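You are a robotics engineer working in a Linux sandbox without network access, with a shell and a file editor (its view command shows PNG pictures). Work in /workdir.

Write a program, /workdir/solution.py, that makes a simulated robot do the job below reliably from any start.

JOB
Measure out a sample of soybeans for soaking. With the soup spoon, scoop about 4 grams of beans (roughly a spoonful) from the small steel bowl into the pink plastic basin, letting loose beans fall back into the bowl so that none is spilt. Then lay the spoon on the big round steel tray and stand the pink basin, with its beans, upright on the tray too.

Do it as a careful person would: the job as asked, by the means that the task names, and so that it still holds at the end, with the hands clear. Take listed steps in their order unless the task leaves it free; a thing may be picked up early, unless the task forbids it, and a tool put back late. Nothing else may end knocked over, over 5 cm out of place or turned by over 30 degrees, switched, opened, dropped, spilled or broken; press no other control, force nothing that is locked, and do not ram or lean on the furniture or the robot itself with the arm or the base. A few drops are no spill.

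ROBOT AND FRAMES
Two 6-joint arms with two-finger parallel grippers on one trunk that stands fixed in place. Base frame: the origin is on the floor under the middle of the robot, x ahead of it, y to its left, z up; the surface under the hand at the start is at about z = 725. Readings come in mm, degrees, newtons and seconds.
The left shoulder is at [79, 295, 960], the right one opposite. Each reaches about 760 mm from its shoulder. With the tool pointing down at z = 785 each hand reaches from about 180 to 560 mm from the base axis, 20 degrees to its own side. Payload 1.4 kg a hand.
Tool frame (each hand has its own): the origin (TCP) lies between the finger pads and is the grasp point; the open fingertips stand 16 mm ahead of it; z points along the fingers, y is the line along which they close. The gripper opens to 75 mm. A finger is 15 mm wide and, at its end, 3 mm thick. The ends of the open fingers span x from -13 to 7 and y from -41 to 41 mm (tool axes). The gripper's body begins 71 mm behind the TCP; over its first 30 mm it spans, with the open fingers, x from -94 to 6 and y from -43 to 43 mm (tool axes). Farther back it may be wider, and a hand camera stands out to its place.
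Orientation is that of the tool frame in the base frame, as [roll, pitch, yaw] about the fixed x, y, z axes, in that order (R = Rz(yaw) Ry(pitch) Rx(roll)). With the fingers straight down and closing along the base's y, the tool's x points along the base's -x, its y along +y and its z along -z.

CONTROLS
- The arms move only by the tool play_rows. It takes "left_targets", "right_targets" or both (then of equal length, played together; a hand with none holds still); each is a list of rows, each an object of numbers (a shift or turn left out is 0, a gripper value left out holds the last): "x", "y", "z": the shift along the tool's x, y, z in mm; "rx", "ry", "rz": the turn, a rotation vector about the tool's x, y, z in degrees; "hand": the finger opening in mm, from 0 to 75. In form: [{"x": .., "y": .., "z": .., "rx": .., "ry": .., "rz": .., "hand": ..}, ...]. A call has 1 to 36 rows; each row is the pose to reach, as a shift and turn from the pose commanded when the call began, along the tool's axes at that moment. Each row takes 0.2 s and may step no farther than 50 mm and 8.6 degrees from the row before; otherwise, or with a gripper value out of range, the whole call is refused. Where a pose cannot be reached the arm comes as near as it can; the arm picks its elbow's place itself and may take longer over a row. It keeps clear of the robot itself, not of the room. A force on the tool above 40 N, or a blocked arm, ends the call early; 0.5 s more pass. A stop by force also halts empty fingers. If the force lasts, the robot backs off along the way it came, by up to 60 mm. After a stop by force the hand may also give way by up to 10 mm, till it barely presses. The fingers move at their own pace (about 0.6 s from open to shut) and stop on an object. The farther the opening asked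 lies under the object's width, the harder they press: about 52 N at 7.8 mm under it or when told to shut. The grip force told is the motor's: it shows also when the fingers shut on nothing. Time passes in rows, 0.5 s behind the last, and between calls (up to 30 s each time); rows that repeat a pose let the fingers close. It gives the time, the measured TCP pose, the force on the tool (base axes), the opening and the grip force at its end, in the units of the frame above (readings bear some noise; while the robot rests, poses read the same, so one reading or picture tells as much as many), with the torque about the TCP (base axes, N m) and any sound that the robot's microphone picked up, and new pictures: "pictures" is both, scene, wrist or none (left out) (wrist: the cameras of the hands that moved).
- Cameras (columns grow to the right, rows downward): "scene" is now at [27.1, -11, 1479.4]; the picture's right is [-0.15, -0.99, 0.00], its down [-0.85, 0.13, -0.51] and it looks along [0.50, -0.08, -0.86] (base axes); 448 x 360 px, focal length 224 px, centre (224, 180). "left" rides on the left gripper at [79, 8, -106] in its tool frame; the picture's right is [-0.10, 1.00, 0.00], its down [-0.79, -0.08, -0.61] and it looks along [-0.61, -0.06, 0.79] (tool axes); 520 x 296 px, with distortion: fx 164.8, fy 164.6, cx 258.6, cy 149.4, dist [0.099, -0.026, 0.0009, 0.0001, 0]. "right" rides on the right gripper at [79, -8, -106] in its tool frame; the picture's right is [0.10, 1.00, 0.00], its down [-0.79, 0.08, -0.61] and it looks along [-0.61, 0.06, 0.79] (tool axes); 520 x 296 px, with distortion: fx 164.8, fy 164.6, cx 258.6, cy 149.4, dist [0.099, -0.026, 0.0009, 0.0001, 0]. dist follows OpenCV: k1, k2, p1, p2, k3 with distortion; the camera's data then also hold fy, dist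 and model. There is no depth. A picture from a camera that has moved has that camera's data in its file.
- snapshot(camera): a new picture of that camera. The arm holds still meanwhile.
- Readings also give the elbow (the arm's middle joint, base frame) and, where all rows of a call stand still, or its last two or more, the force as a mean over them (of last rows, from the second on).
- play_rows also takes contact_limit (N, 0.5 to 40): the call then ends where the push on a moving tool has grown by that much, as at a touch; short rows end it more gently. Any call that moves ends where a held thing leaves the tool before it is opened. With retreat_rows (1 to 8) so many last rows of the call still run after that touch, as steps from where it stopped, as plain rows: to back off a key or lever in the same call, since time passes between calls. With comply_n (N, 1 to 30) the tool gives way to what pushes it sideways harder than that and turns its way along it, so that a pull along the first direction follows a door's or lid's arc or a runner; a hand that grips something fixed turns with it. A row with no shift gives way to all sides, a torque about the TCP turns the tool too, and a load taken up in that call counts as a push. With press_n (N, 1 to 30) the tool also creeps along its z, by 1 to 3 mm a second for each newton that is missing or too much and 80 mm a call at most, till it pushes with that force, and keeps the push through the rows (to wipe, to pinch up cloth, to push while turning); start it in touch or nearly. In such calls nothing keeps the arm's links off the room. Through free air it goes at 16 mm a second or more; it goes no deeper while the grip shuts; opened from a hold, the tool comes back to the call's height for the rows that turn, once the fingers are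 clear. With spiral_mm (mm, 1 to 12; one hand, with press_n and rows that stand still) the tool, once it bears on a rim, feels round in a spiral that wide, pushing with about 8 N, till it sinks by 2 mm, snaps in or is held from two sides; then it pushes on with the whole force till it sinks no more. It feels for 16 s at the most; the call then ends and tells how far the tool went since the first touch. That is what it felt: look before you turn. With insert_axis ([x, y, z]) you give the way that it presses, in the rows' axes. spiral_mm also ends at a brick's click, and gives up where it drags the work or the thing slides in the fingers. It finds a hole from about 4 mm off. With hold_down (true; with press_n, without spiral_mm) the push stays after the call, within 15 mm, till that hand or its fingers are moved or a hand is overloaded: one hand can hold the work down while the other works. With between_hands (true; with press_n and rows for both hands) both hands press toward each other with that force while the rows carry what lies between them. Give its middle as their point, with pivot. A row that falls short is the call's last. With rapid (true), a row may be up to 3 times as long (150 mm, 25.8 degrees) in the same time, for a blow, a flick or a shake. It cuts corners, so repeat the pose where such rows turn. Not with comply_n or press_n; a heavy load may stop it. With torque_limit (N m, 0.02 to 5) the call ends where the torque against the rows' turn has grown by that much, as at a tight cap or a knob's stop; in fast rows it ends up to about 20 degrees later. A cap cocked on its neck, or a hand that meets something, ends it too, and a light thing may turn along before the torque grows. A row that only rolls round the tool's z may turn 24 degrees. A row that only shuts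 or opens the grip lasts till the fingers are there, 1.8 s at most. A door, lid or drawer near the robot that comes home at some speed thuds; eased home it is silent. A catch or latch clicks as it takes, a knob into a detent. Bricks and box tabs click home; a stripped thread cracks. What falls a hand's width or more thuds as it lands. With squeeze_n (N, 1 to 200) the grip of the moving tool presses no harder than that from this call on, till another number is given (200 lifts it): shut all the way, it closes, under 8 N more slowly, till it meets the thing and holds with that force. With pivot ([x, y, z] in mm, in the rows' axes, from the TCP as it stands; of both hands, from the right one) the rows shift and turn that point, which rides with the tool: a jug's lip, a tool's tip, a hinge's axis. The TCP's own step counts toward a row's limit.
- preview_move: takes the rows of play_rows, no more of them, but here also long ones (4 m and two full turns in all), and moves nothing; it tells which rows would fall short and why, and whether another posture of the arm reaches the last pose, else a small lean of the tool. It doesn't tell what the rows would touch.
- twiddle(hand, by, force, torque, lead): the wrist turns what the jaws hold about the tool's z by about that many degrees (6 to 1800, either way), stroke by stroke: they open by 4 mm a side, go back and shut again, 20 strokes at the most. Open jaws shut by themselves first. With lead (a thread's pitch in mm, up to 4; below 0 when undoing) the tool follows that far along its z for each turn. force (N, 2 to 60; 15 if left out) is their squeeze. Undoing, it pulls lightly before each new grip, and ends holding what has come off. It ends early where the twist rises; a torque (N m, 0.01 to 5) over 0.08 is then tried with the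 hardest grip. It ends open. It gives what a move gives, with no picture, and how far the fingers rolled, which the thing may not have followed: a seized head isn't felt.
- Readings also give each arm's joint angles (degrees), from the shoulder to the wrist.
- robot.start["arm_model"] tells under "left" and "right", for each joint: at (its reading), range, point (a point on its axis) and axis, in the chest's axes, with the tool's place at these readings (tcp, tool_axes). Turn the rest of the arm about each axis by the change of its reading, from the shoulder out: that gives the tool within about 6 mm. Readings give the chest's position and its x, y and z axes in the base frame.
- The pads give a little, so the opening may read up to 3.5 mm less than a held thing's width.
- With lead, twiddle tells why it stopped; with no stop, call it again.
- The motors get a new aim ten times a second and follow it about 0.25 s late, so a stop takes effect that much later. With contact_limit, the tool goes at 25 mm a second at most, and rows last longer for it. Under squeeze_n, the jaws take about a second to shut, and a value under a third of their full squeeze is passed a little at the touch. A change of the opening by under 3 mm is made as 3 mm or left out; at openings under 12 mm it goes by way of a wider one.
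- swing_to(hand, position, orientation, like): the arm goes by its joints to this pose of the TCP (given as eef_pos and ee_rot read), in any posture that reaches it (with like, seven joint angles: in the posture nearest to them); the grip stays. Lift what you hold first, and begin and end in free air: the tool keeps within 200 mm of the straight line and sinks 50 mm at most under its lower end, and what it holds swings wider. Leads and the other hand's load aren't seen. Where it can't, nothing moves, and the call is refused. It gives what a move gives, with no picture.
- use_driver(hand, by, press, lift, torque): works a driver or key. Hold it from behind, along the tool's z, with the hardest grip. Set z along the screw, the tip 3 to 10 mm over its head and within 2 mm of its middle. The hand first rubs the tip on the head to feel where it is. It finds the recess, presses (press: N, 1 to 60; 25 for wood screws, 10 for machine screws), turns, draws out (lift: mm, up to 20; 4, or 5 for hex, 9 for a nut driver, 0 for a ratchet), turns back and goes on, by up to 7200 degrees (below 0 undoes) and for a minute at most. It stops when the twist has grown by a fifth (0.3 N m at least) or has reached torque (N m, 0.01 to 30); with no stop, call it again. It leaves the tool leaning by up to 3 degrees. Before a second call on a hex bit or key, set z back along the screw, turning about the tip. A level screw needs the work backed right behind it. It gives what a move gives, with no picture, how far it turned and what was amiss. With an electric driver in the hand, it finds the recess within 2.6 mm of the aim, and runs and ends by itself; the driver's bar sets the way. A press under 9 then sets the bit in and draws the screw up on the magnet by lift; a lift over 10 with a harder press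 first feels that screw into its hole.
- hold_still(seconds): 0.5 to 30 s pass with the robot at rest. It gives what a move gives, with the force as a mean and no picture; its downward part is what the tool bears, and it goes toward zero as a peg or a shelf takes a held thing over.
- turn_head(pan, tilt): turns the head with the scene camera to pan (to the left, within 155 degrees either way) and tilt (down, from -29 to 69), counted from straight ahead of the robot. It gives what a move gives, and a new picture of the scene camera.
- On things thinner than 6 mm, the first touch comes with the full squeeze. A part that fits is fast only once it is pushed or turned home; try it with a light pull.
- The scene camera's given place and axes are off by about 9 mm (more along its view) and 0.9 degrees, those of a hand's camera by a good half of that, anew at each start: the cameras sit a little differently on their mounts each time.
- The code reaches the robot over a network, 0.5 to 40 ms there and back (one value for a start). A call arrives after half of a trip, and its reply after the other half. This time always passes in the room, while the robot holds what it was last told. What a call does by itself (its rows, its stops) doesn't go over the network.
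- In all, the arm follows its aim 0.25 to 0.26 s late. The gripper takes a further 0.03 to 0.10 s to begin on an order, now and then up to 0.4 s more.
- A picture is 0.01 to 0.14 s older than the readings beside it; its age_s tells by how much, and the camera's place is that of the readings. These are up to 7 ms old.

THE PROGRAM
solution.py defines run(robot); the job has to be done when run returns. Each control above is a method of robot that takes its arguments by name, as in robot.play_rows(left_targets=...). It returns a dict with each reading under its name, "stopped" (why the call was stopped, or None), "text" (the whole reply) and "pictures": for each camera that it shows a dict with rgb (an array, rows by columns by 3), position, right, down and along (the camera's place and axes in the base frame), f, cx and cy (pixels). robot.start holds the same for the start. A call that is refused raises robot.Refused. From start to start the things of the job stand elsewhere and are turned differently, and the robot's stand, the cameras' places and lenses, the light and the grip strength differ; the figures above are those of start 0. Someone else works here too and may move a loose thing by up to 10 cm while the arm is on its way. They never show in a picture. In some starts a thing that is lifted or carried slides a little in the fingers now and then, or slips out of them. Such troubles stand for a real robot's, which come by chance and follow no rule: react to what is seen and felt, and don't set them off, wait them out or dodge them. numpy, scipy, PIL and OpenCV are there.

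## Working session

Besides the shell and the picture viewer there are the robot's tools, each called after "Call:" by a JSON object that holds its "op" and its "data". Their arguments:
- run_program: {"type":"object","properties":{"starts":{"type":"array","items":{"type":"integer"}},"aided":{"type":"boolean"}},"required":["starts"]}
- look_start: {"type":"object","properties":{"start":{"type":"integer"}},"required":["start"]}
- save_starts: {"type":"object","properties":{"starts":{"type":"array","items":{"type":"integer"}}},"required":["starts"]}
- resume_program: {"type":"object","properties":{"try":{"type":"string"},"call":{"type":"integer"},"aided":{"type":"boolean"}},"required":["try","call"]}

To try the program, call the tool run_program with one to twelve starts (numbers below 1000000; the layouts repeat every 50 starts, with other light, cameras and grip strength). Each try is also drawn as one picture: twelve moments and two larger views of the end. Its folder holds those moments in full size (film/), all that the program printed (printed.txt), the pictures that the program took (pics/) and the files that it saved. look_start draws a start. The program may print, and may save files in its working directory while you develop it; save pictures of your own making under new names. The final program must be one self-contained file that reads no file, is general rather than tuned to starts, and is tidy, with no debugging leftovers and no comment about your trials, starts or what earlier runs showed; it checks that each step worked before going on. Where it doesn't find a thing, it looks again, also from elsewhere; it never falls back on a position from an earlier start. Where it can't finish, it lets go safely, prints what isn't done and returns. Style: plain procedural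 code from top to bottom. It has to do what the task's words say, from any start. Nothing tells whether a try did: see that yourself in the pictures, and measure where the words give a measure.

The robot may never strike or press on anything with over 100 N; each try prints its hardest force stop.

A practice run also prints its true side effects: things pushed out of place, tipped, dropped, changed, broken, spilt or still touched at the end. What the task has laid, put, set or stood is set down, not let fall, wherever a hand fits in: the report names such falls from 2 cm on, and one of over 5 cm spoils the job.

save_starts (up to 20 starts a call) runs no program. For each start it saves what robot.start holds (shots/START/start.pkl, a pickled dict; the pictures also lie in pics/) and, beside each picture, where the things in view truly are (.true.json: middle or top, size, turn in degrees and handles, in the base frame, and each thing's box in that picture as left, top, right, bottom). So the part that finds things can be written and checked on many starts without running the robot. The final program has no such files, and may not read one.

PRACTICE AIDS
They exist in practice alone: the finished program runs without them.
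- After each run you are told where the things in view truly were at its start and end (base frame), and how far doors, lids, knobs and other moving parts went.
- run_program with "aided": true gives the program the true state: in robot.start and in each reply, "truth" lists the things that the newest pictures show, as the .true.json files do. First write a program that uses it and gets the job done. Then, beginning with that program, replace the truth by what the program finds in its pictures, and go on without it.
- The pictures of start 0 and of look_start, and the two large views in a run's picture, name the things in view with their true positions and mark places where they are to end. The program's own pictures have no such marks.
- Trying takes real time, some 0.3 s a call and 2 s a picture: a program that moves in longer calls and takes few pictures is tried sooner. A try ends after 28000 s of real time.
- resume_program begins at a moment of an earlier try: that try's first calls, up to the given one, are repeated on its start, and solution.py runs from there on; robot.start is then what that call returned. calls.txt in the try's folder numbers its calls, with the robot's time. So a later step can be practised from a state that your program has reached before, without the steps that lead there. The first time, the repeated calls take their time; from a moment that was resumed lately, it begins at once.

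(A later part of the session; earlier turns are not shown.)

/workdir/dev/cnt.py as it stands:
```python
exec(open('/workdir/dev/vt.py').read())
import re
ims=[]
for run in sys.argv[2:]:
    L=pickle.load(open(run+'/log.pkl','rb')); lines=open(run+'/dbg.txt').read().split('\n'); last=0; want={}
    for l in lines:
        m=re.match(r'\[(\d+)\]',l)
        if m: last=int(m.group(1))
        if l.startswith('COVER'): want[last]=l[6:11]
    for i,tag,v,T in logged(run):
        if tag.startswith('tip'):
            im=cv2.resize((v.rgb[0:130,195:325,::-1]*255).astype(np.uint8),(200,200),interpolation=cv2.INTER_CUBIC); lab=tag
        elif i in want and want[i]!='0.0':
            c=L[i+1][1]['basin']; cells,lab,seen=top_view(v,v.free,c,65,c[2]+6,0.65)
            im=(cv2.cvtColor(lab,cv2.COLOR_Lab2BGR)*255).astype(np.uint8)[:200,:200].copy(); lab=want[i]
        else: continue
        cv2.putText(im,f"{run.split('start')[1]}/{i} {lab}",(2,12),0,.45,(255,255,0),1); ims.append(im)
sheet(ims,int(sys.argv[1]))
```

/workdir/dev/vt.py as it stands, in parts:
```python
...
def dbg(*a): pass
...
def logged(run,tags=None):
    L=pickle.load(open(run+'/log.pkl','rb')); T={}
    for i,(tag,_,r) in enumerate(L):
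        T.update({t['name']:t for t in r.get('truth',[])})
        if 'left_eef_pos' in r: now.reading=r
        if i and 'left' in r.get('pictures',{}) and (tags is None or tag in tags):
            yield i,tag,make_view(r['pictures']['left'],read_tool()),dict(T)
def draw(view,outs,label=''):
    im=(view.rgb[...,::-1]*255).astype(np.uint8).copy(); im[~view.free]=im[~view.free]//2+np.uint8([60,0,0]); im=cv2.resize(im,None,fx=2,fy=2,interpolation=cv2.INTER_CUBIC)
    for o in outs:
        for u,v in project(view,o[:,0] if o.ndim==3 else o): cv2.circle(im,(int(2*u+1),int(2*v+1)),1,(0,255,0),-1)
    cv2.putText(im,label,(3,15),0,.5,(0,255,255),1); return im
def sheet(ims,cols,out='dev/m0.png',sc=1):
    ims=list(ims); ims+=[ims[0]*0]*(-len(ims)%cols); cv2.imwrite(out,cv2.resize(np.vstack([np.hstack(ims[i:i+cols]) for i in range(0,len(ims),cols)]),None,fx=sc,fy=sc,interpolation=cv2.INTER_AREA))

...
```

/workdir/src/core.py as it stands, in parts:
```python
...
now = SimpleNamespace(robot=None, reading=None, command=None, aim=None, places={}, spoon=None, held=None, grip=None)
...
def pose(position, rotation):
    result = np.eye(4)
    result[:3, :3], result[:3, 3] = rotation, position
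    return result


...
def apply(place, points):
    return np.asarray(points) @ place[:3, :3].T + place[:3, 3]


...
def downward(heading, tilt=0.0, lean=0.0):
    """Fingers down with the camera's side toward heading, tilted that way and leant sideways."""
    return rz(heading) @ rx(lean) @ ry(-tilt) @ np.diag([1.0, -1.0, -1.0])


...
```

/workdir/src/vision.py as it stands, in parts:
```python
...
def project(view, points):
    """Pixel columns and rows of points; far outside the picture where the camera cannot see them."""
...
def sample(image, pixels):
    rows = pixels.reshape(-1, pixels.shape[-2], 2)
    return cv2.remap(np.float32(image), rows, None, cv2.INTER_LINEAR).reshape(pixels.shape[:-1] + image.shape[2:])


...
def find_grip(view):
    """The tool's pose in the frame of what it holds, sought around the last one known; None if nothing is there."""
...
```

```bash
cd /workdir; python3 -W ignore dev/cnt.py 10 runs/024_start0 runs/024_start7 runs/024_start3
```

```text
(no output)
```

View /workdir/dev/m0.png

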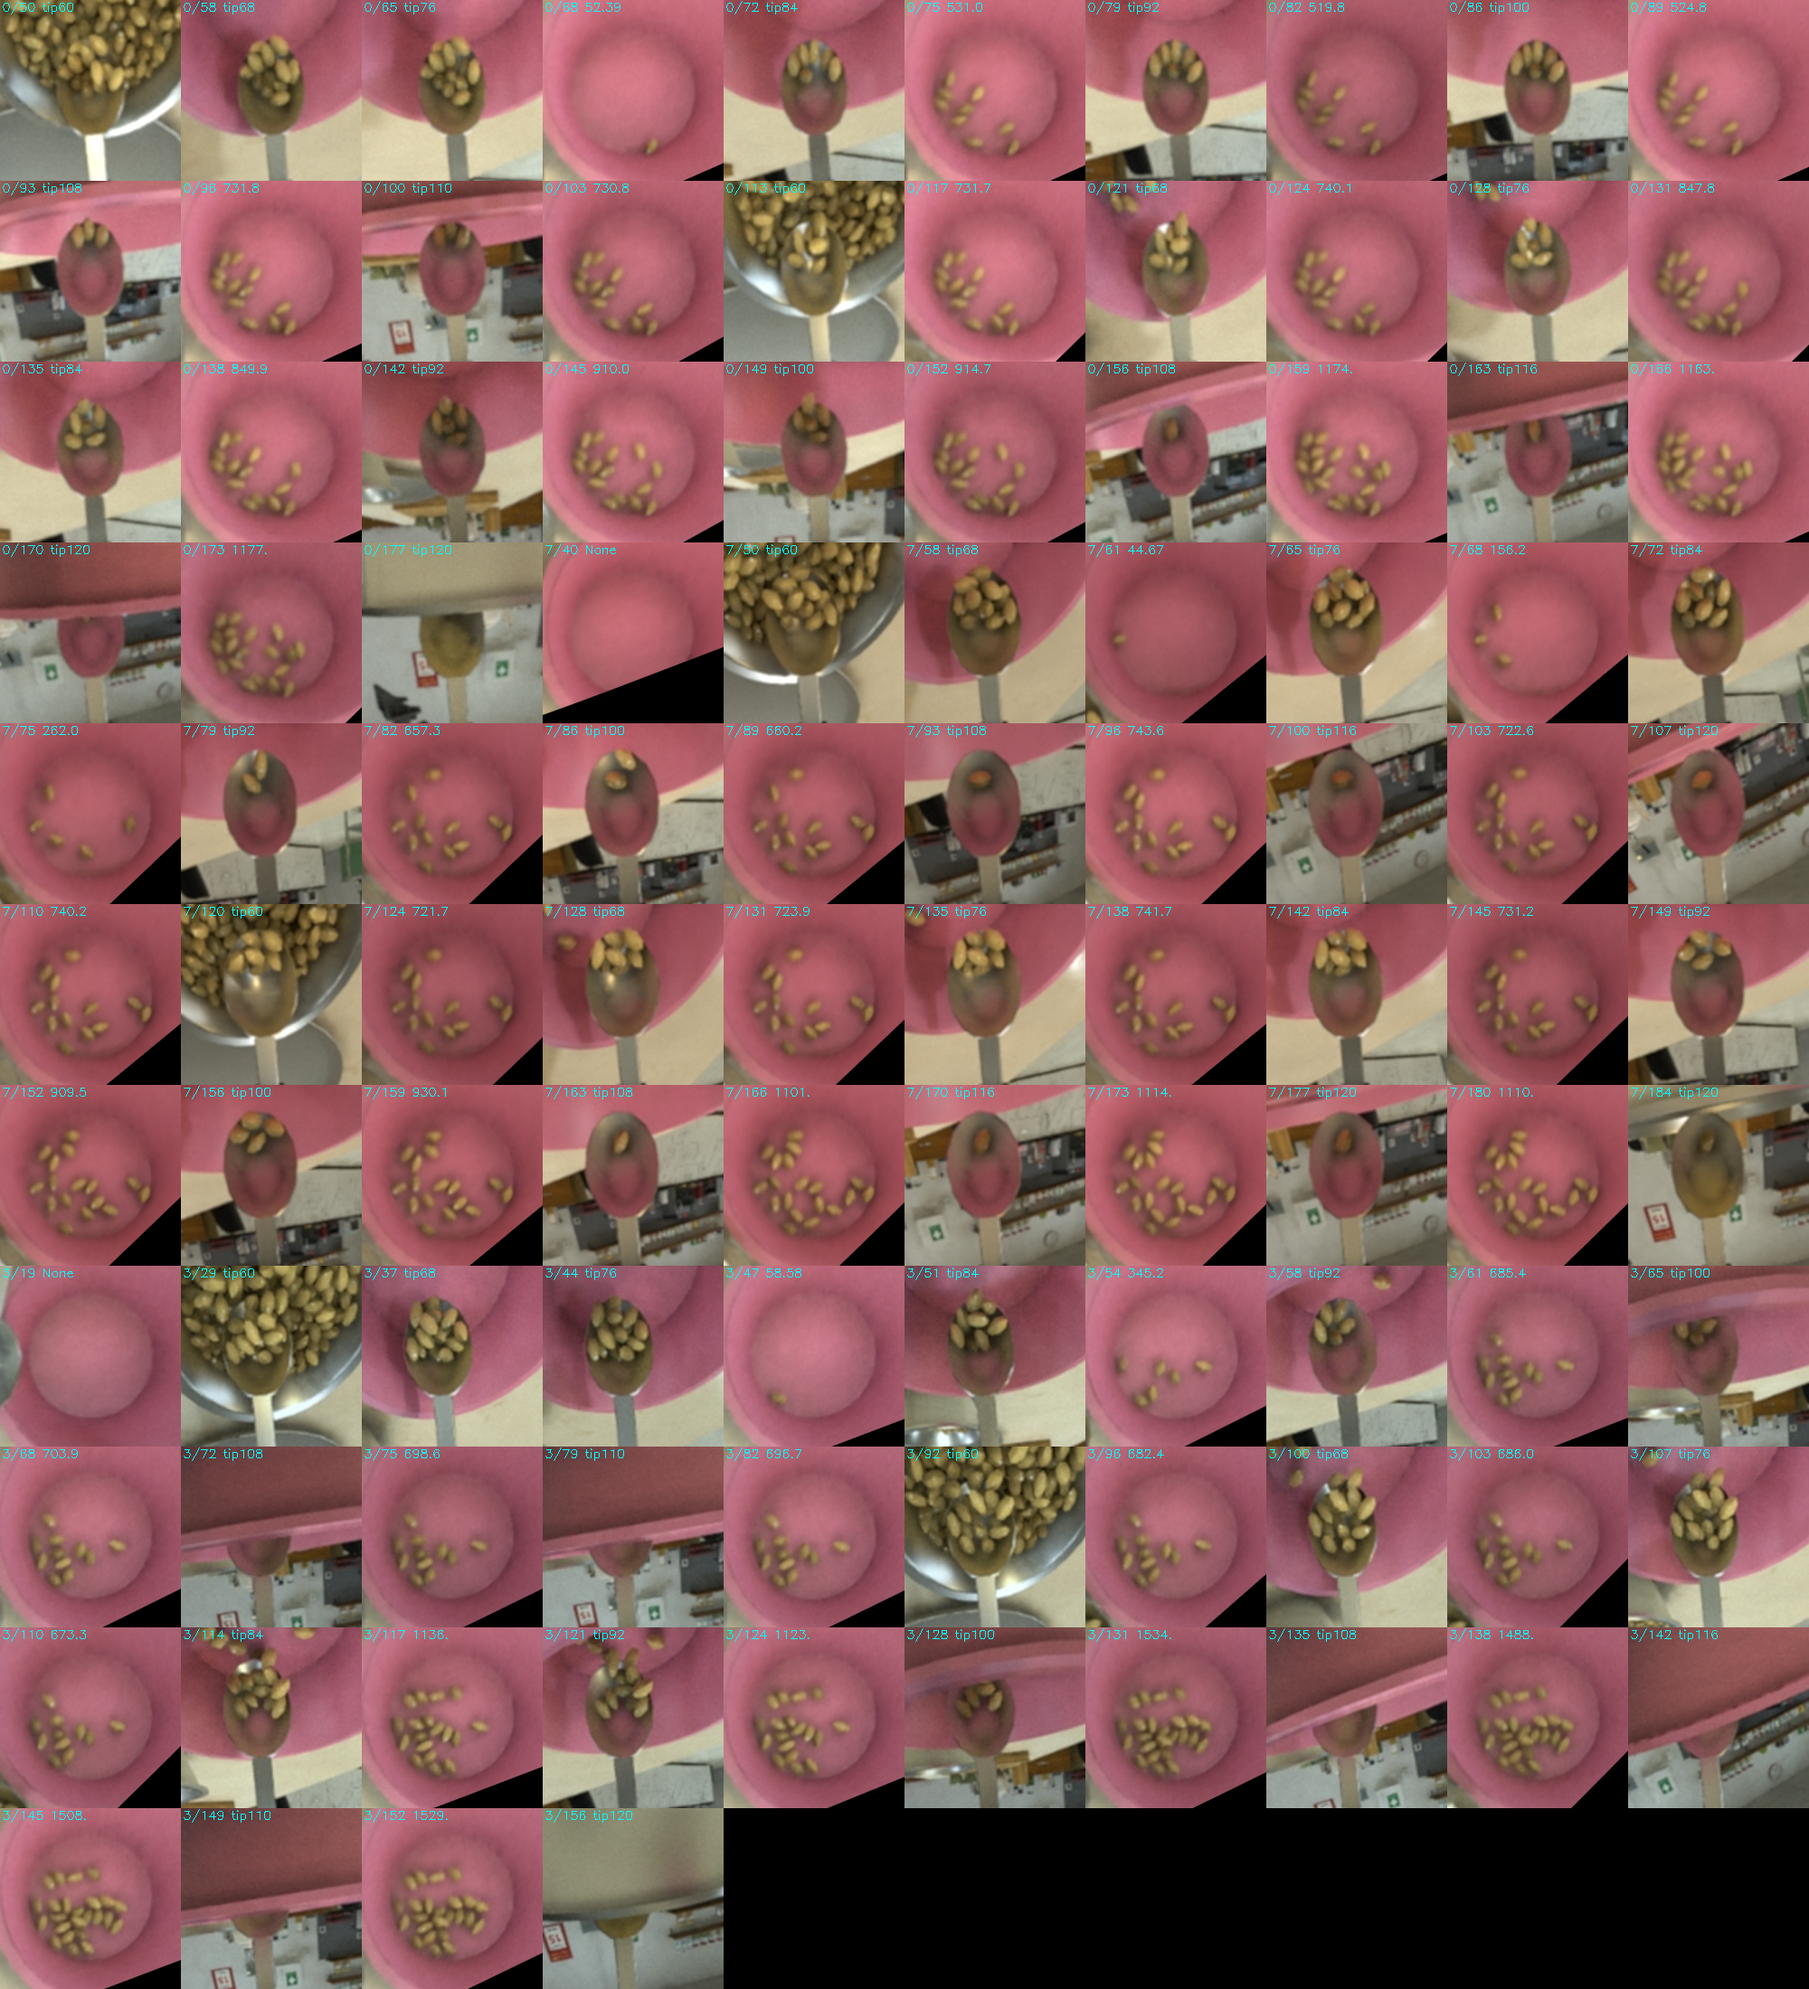

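```bash
cd /workdir; cat > dev/dish.py <<'E'
exec(open('/workdir/dev/vt.py').read())
import re
def dish_views(run):
    """yields (index, kind, view, grip, cumulative, pitch)"""
    L=pickle.load(open(run+'/log.pkl','rb')); lines=open(run+'/dbg.txt').read().split('\n'); last=0; cnt={}; cov=set()
    for l in lines:
        m=re.match(r'\[(\d+)\]',l)
        if m: last=int(m.group(1))
        if l.startswith('COUNT'): cnt[last]=tuple(map(float,l.split()[1:3]))
        if l.startswith('COVER'): cov.add(last)
    now.held='spoon'; now.grip=pose([-25,0,18.9],downward(0,30)); out=[]; cur=None; scoop=-1
    for i,tag,v,T in logged(run):
        if i>max(cnt)+3: break
        if i in cnt:
            cur=cnt[i]; scoop+= cur[0]==60
        if i<min(cnt)-30 or tag not in('at basin','at bowl'): continue
        g=find_grip(v)
        if g is None: continue
        now.grip=g
        if cur and (i in cnt or (tag=='at basin' and i not in cov)): out.append([i,'count' if i in cnt else 'rim',v,g,cur[1],cur[0],scoop])
    for o in out: o[4]=max(p[4] for p in out if p[6]==o[6] and p[5]>=108)-o[4]
    return out
def dish_img(v,g,size=0.4):
    x,y=np.meshgrid(np.arange(76,10,-size),np.arange(26,-26,-size),indexing='ij'); P=np.stack([x,y,np.full(x.shape,11.)],-1)
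    return sample(v.rgb,project(v,apply(v.tool@np.linalg.inv(g),P.reshape(-1,3)).reshape(P.shape))),P
if __name__=='__main__':
    D=[]
    for run in sys.argv[1:]:
        for i,kind,v,g,rem,pitch,sc in dish_views(run):
            im,P=dish_img(v,g); D.append((run.split('start')[1],i,kind,im,rem,pitch,sc))
    pickle.dump((D,P),open('dev/dish.pkl','wb'))
E
python3 -W ignore dev/dish.py runs/024_start*; python3 - <<'E'
import os; os.chdir('/workdir'); exec(open('dev/vt.py').read())
D,P=pickle.load(open('dev/dish.pkl','rb'))
for kind,out in(('count','m0'),('rim','m1')):
    ims=[]
    for r,i,k,im,rem,pitch,sc in D:
        if k==kind and pitch in(60,76,84,92,100,108):
            a=(im[...,::-1]*255).astype(np.uint8).copy(); cv2.putText(a,f"{r}/{pitch:.0f} {rem:.1f}",(2,160),0,.45,(255,255,0),1); ims.append(a)
    sheet(ims,12,f'dev/{out}.png')
E
```

```text
(no output)
```

View /workdir/dev/m0.png

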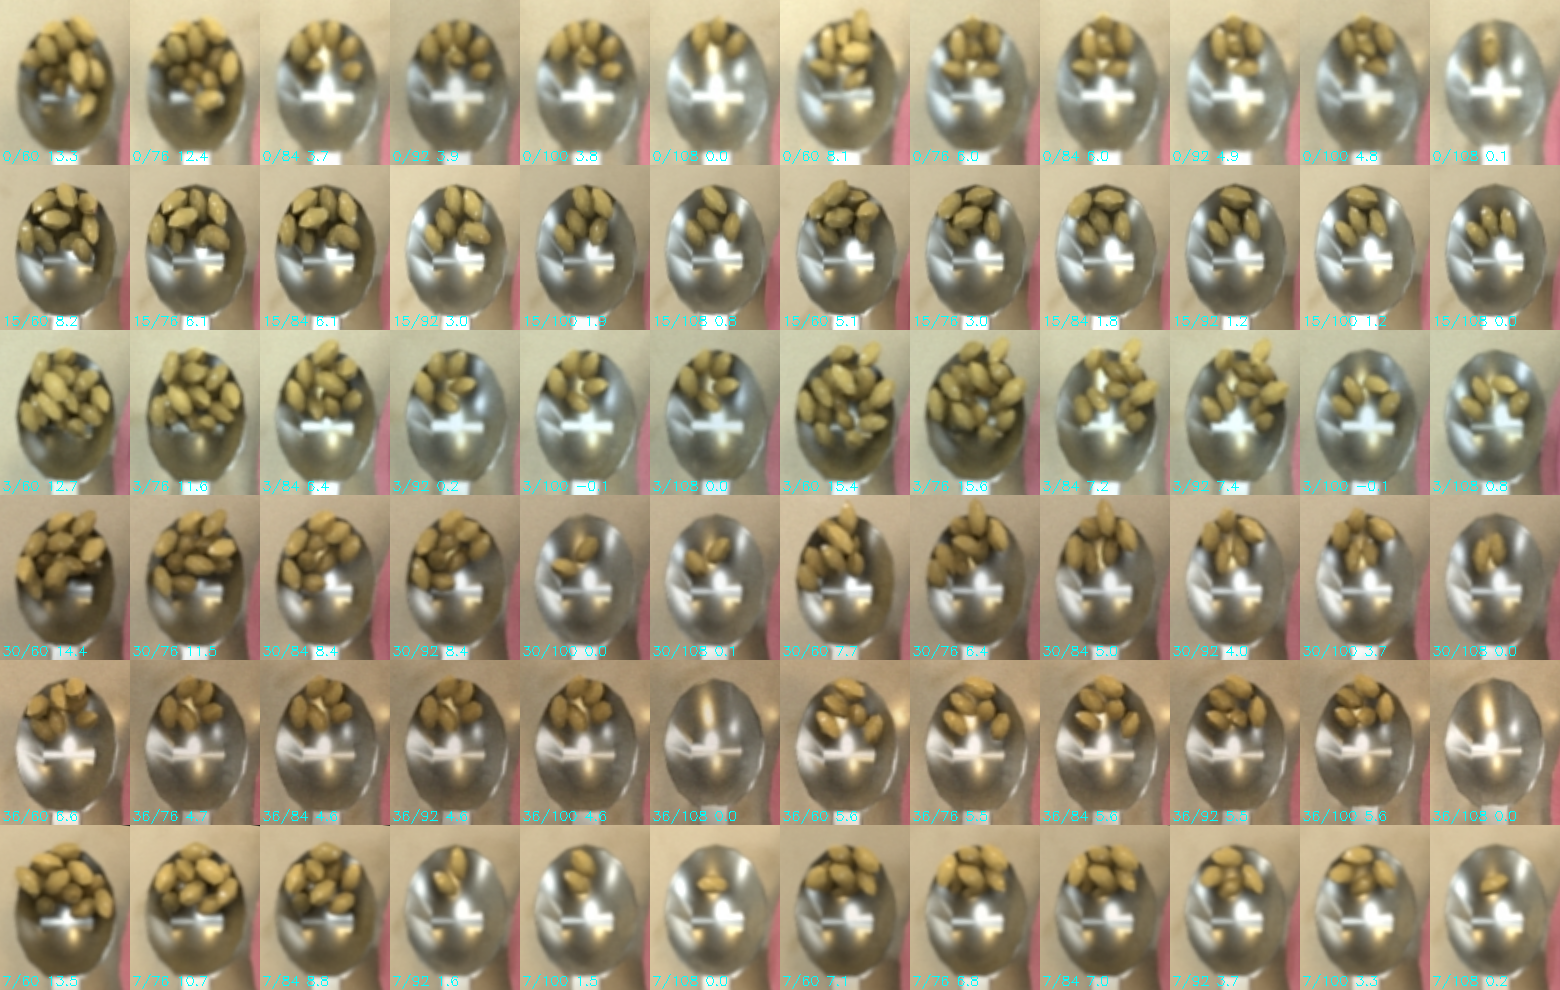

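View /workdir/dev/m1.png

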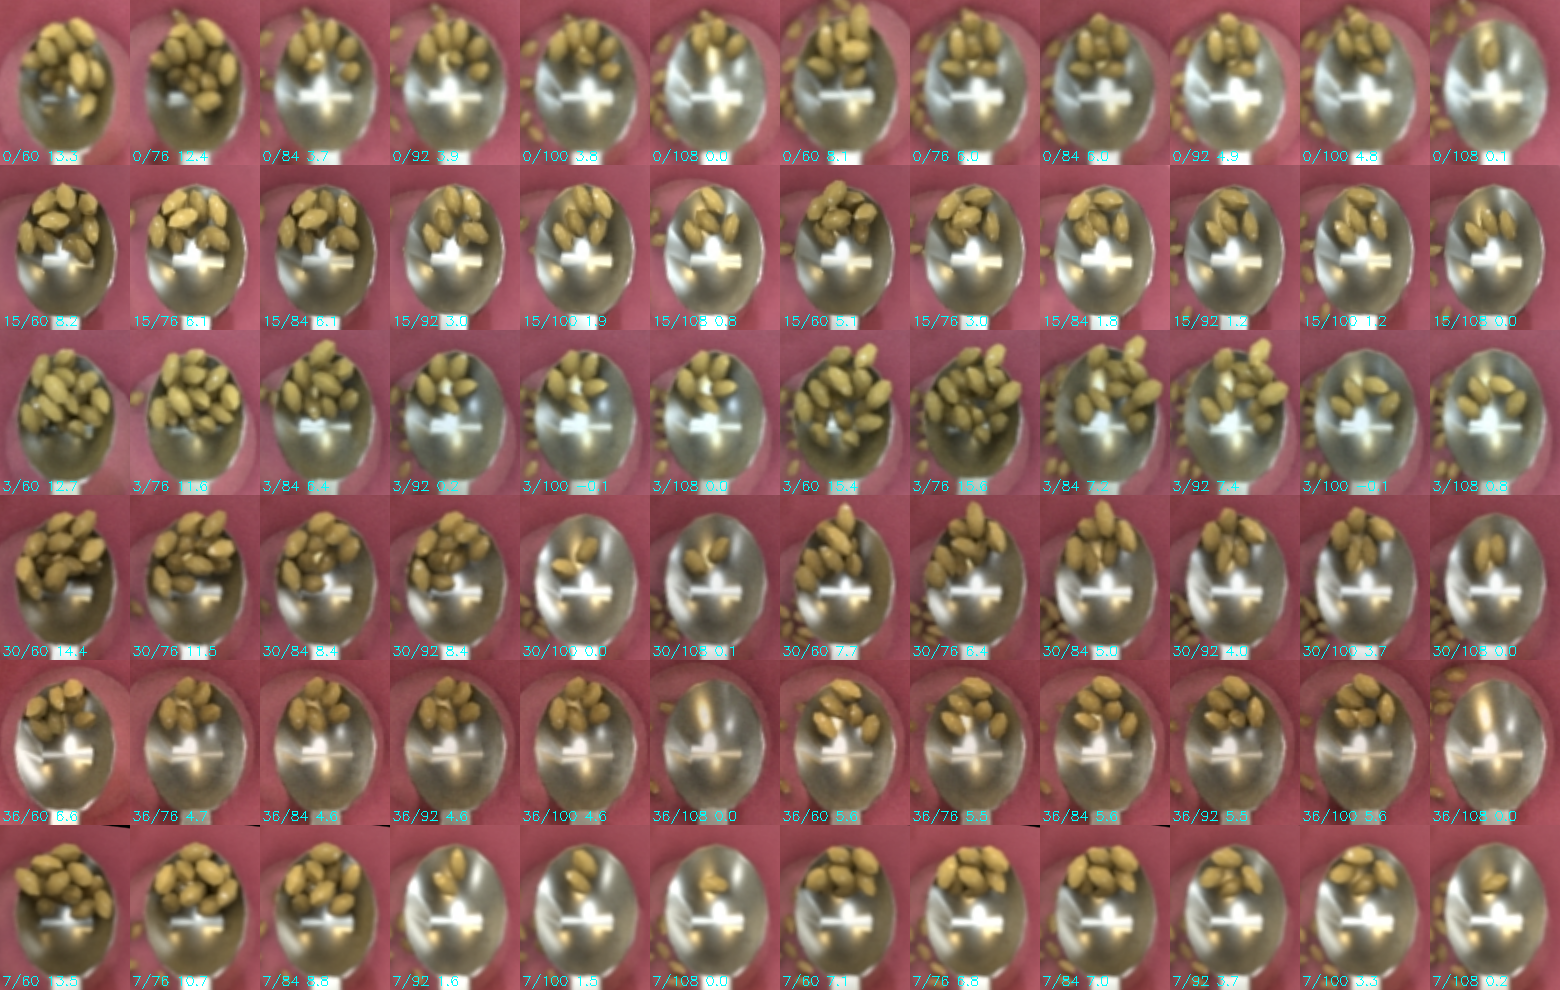

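```bash
cd /workdir; sed -n '/PINCH/,$p' runs/024_start15/dbg.txt | head -30 | cut -c1-150; for r in 30 3 36; do echo == $r; grep -m1 -B22 RECOVER runs/024_start$r/dbg.txt | cut -c1-150; done; grep -A40 -m1 RECOVER runs/024_start36/dbg.txt | cut -c1-150
python3 - <<'E'
import os; os.chdir('/workdir'); exec(open('dev/vt.py').read())
ims=[]
for r in (30,3,36,0,7):
    its=list(logged(f'runs/024_start{r}',['stood','at basin','hover','carry']))
    k=[n for n,x in enumerate(its) if x[1]=='stood'][0]
    for i,tag,v,T in [its[k-1],its[k+1],its[k+2]]: ims.append(draw(v,[],f'{r}/{i} {tag}'))
sheet(ims,3,sc=.55)
E
```

```text
PINCH 0 1 0 20
[191] play_rows hover t=370.4 p=[604.6, 197.7, 879.9] F=[10.5, -1.1, -1.1] w=44.0
[192] play_rows hover t=371.7 p=[606.5, 225.2, 845.4] F=[-5.3, -0.1, 1.5] w=44.0
   want [608.7 224.1 845.9] off [-2.2  1.1 -0.5]
[193] snapshot at basin t=None p=None F=None w=None
   round bowl [684.  193.  748.9] 0.03 0.69 0.85
   round basin [702.8 198.5 737.7] 0.69 0.85 0.85
PINCH -15 -1 0 20
[194] play_rows at basin t=378.3 p=[620.8, 234.5, 849.9] F=[-7.3, 1.6, -0.5] w=44.0
   want [620.9 234.9 845.8] off [-0.1 -0.4  4.1]
[195] play_rows near basin t=379.2 p=[633.1, 229.6, 815.8] F=[-10.1, 3.1, -0.4] w=44.0
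   want [632.5 229.7 814.3] off [ 0.6 -0.1  1.5]
[196] snapshot near basin t=None p=None F=None w=None
   round basin [693.5 208.2 731.3] 0.71 0.83 0.78
[197] play_rows near basin t=380.2 p=[618.5, 234.3, 842.0] F=[5.5, -0.9, -1.0] w=44.0
   want [620.9 234.9 845.8] off [-2.4 -0.6 -3.8]
PINCH 0 1 0 20
[198] play_rows near basin t=386.8 p=[602.3, 221.5, 831.3] F=[-0.8, 0.1, -1.0] w=44.0
   want [604.7 221.  839.5] off [-2.4  0.5 -8.2]
[199] snapshot at basin t=None p=None F=None w=None
   round bowl [682.3 192.  747.9] 0.03 0.65 0.81
   round basin [712.9 197.7 733.5] 0.60 0.72 0.79
PINCH -15 -1 0 20
[200] play_rows at basin t=393.4 p=[630.0, 233.0, 842.6] F=[-8.8, 1.9, 0.3] w=44.0
   want [630.9 234.  841.6] off [-0.9 -1.   1. ]
[201] play_rows near basin t=394.3 p=[641.8, 229.3, 810.7] F=[-5.5, 2.5, 0.3] w=44.0
   want [642.6 228.9 810.1] off [-0.8  0.4  0.6]
[202] snapshot near basin t=None p=None F=None w=None
   round basin [692.7 208.2 730.1] 0.67 0.82 0.74
[203] play_rows near basin t=395.3 p=[628.1, 233.2, 838.9] F=[9.5, -1.9, -0.3] w=44.0
== 30
[210] play_rows stand t=394.2 p=[374.1, -209.4, 761.4] F=[2.9, -5.9, -0.4] w=10.0
   want [ 375.6 -213.   765.3] off [-1.5  3.6 -3.9]
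[211] play_rows stand t=395.0 p=[374.3, -213.5, 761.3] F=[0.7, -1.6, 0.6] w=10.0
   want [ 375.6 -213.   758.3] off [-1.3 -0.5  3. ]
[212] play_rows stand t=395.7 p=[377.5, -215.2, 759.6] F=[-0.9, -0.6, 1.7] w=10.0
   want [ 375.6 -213.   751.3] off [ 1.9 -2.2  8.3]
[213] play_rows stand t=397.0 p=[377.2, -214.9, 755.7] F=[-4.3, 5.4, 2.5] w=34.0
[214] play_rows stand t=399.1 p=[344.1, -184.0, 823.1] F=[2.5, -4.6, -1.8] w=34.0
   want [ 346.  -184.8  825.8] off [-1.9  0.8 -2.7]
[215] snapshot stood t=None p=None F=None w=None
   round tray [ 464.  -220.2  724.1] 0.34 0.59 0.55
   round basin [ 412.1 -256.9  726.5] 0.67 0.81 0.82
[216] play_rows stood t=402.5 p=[375.8, -201.6, 844.1] F=[-1.1, 1.6, 1.2] w=34.0
   want [ 377.3 -201.9  843.6] off [-1.5  0.3  0.5]
[217] snapshot at basin t=None p=None F=None w=None
   round tray [ 633.7 -512.   719.7] 0.19 0.61 0.52
   round basin [ 405.7 -259.7  728.6] 0.67 0.72 0.86
[218] play_rows hover t=403.8 p=[447.0, -114.6, 840.1] F=[5.8, -6.2, -1.0] w=34.0
   want [ 446.4 -116.6  843.6] off [ 0.6  2.  -3.5]
[219] snapshot hover t=None p=None F=None w=None
   spoon None 0.35
   confirm [ 489.  -172.2  723.6   10.3] 0.50 1.00
RECOVER the spoon is not seen
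== 3
[186] play_rows stand t=341.7 p=[341.2, -231.2, 767.2] F=[-4.9, 7.7, 3.2] w=10.1
   want [ 340.4 -233.3  766.5] off [0.8 2.1 0.7]
[187] play_rows stand t=342.4 p=[342.0, -236.3, 767.0] F=[-1.3, 2.7, 1.7] w=10.1
   want [ 340.4 -233.3  759.5] off [ 1.6 -3.   7.5]
[188] play_rows stand t=343.8 p=[341.1, -235.6, 763.1] F=[-2.0, 5.1, 1.4] w=33.9
[189] play_rows stand t=345.9 p=[309.0, -201.5, 830.4] F=[5.1, -8.6, -2.4] w=33.9
   want [ 310.9 -203.   833.2] off [-1.9  1.5 -2.8]
[190] snapshot stood t=None p=None F=None w=None
   round tray [ 411.5 -229.6  730.3] 0.28 0.51 0.51
   round basin [ 378.2 -281.8  732.7] 0.63 0.78 0.81
[191] play_rows stood t=350.0 p=[347.1, -225.9, 845.2] F=[-2.3, 3.3, 0.7] w=33.9
   want [ 347.  -224.7  843.6] off [ 0.1 -1.2  1.6]
[192] snapshot at basin t=None p=None F=None w=None
   round tray [ 339.5 -375.6  724.7] 0.26 0.25 0.78
   round basin [ 370.4 -302.1  732.1] 0.52 0.72 0.84
[193] play_rows hover t=351.3 p=[389.6, -151.6, 842.7] F=[4.7, -7.5, -1.2] w=33.9
   want [ 389.  -152.4  843.6] off [ 0.6  0.8 -0.9]
[194] snapshot hover t=None p=None F=None w=None
   round tray [ 411.5 -241.1  721.5] 0.30 0.44 0.66
   round bowl [ 652.4 -127.1  737.8] 0.00 0.45 1.00
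   spoon None 0.35
   confirm [ 434.9 -216.2  732.6    6. ] 0.52 1.00
RECOVER the spoon is not seen
== 36
   want [ 305.7 -146.3  752.2] off [ 0.7 -1.2  3.7]
[191] play_rows stand t=351.6 p=[309.5, -151.3, 755.6] F=[-3.8, 3.7, 5.4] w=4.1
   want [ 305.7 -146.3  745.2] off [ 3.8 -5.  10.4]
[192] play_rows stand t=353.0 p=[308.3, -149.9, 749.7] F=[-0.8, 2.0, 2.4] w=34.1
[193] play_rows stand t=355.1 p=[288.3, -118.6, 821.8] F=[4.7, -5.3, -2.1] w=34.1
   want [ 289.  -119.8  824.2] off [-0.7  1.2 -2.4]
[194] snapshot stood t=None p=None F=None w=None
   round tray [ 337.8 -136.6  723.4] 0.25 0.53 0.43
   round basin [ 343.  -196.2  722.3] 0.66 0.82 0.81
[195] play_rows stood t=359.2 p=[330.4, -175.6, 859.2] F=[3.6, -6.0, 1.4] w=34.1
   want [ 331.1 -175.4  859.3] off [-0.7 -0.2 -0.1]
[196] snapshot at basin t=None p=None F=None w=None
   round tray [ 333.3 -127.2  727.1] 0.28 0.64 0.44
   round basin [ 340.6 -185.2  729.2] 0.73 0.84 0.83
[197] play_rows hover t=360.7 p=[357.2, -71.3, 858.0] F=[6.0, -7.4, -0.2] w=34.1
   want [356.4 -71.1 859.3] off [ 0.8 -0.2 -1.3]
[198] snapshot hover t=None p=None F=None w=None
   round tray [ 330.1 -130.   719.4] 0.23 0.52 0.50
   round bowl [346.2  14.6 723.9] 0.00 0.16 0.42
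   round basin [ 338.5 -186.6  720.7] 0.61 0.83 0.79
   spoon None 0.35
   confirm [372.1 -91.5 725.    8.7] 0.50 1.00
RECOVER the spoon is not seen
RECOVER the spoon is not seen
[199] play_rows recover t=362.6 p=[356.2, -71.6, 887.3] F=[0.7, 0.4, -2.6] w=34.1
   want [356.4 -71.1 889.3] off [-0.2 -0.5 -2. ]
[200] play_rows survey t=367.3 p=[248.6, 479.1, 958.6] F=[3.4, 3.2, -0.3] w=34.1
   want [250. 480. 960.] off [-1.4 -0.9 -1.4]
[201] snapshot survey t=None p=None F=None w=None
   round tray [ 326.2 -123.6  725. ] 0.64 0.62 1.00
   round bowl [336.4 154.2 725. ] 0.85 0.85 1.00
   round basin [ 333.9 -176.2  725. ] 0.96 0.89 1.00
   spoon [ 345.4 -406.7  725.    87. ] 0.39
[202] play_rows survey t=374.3 p=[320.4, -156.2, 860.6] F=[-0.9, 2.6, -0.1] w=34.1
   want [ 322.  -155.4  859.3] off [-1.6 -0.8  1.3]
[203] snapshot at basin t=None p=None F=None w=None
   round tray [ 335.2 -124.7  725.4] 0.28 0.59 0.45
   round basin [ 343.1 -183.2  727.4] 0.71 0.84 0.81
RECOVER a place is out of the hand's sight
[204] play_rows recover t=375.4 p=[321.7, -154.4, 885.4] F=[-6.1, 10.9, -1.9] w=34.1
   want [ 322.  -155.4  889.3] off [-0.3  1.  -3.9]
[205] play_rows survey t=380.9 p=[249.8, 479.6, 959.1] F=[2.8, 1.5, -0.2] w=34.1
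   want [250. 480. 960.] off [-0.2 -0.4 -0.9]
[206] snapshot survey t=None p=None F=None w=None
   round tray [ 326.1 -123.4  725. ] 0.64 0.61 1.00
   round bowl [336.5 154.2 725. ] 0.85 0.85 1.00
   round basin [ 334.1 -176.1  725. ] 0.96 0.89 1.00
[207] play_rows survey t=386.8 p=[320.4, -156.0, 860.0] F=[-3.5, 3.7, 0.3] w=34.1
   want [ 322.1 -155.3  859.3] off [-1.7 -0.7  0.7]
[208] snapshot at basin t=None p=None F=None w=None
   round tray [ 334.9 -124.8  725.8] 0.29 0.62 0.46
   round basin [ 342.8 -183.2  727.2] 0.71 0.84 0.81
RECOVER a place is out of the hand's sight
[209] play_rows recover t=387.9 p=[320.9, -153.3, 881.5] F=[1.2, -2.7, -0.6] w=34.1
   want [ 322.1 -155.3  889.3] off [-1.2  2.  -7.8]
[210] play_rows survey t=393.5 p=[249.0, 480.0, 958.9] F=[4.3, 3.4, 0.2] w=34.1
   want [250. 480. 960.] off [-1.   0.  -1.1]
[211] snapshot survey t=None p=None F=None w=None
   round tray [ 326.2 -123.2  725. ] 0.64 0.62 1.00
   round bowl [336.5 154.2 725. ] 0.85 0.85 1.00
   round basin [ 333.5 -176.3  725. ] 0.96 0.89 1.00
[212] play_rows survey t=399.7 p=[320.4, -158.7, 859.8] F=[4.2, -6.4, 1.1] w=34.1
   want [ 321.6 -155.5  859.3] off [-1.2 -3.2  0.5]
[213] snapshot at basin t=None p=None F=None w=None
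```

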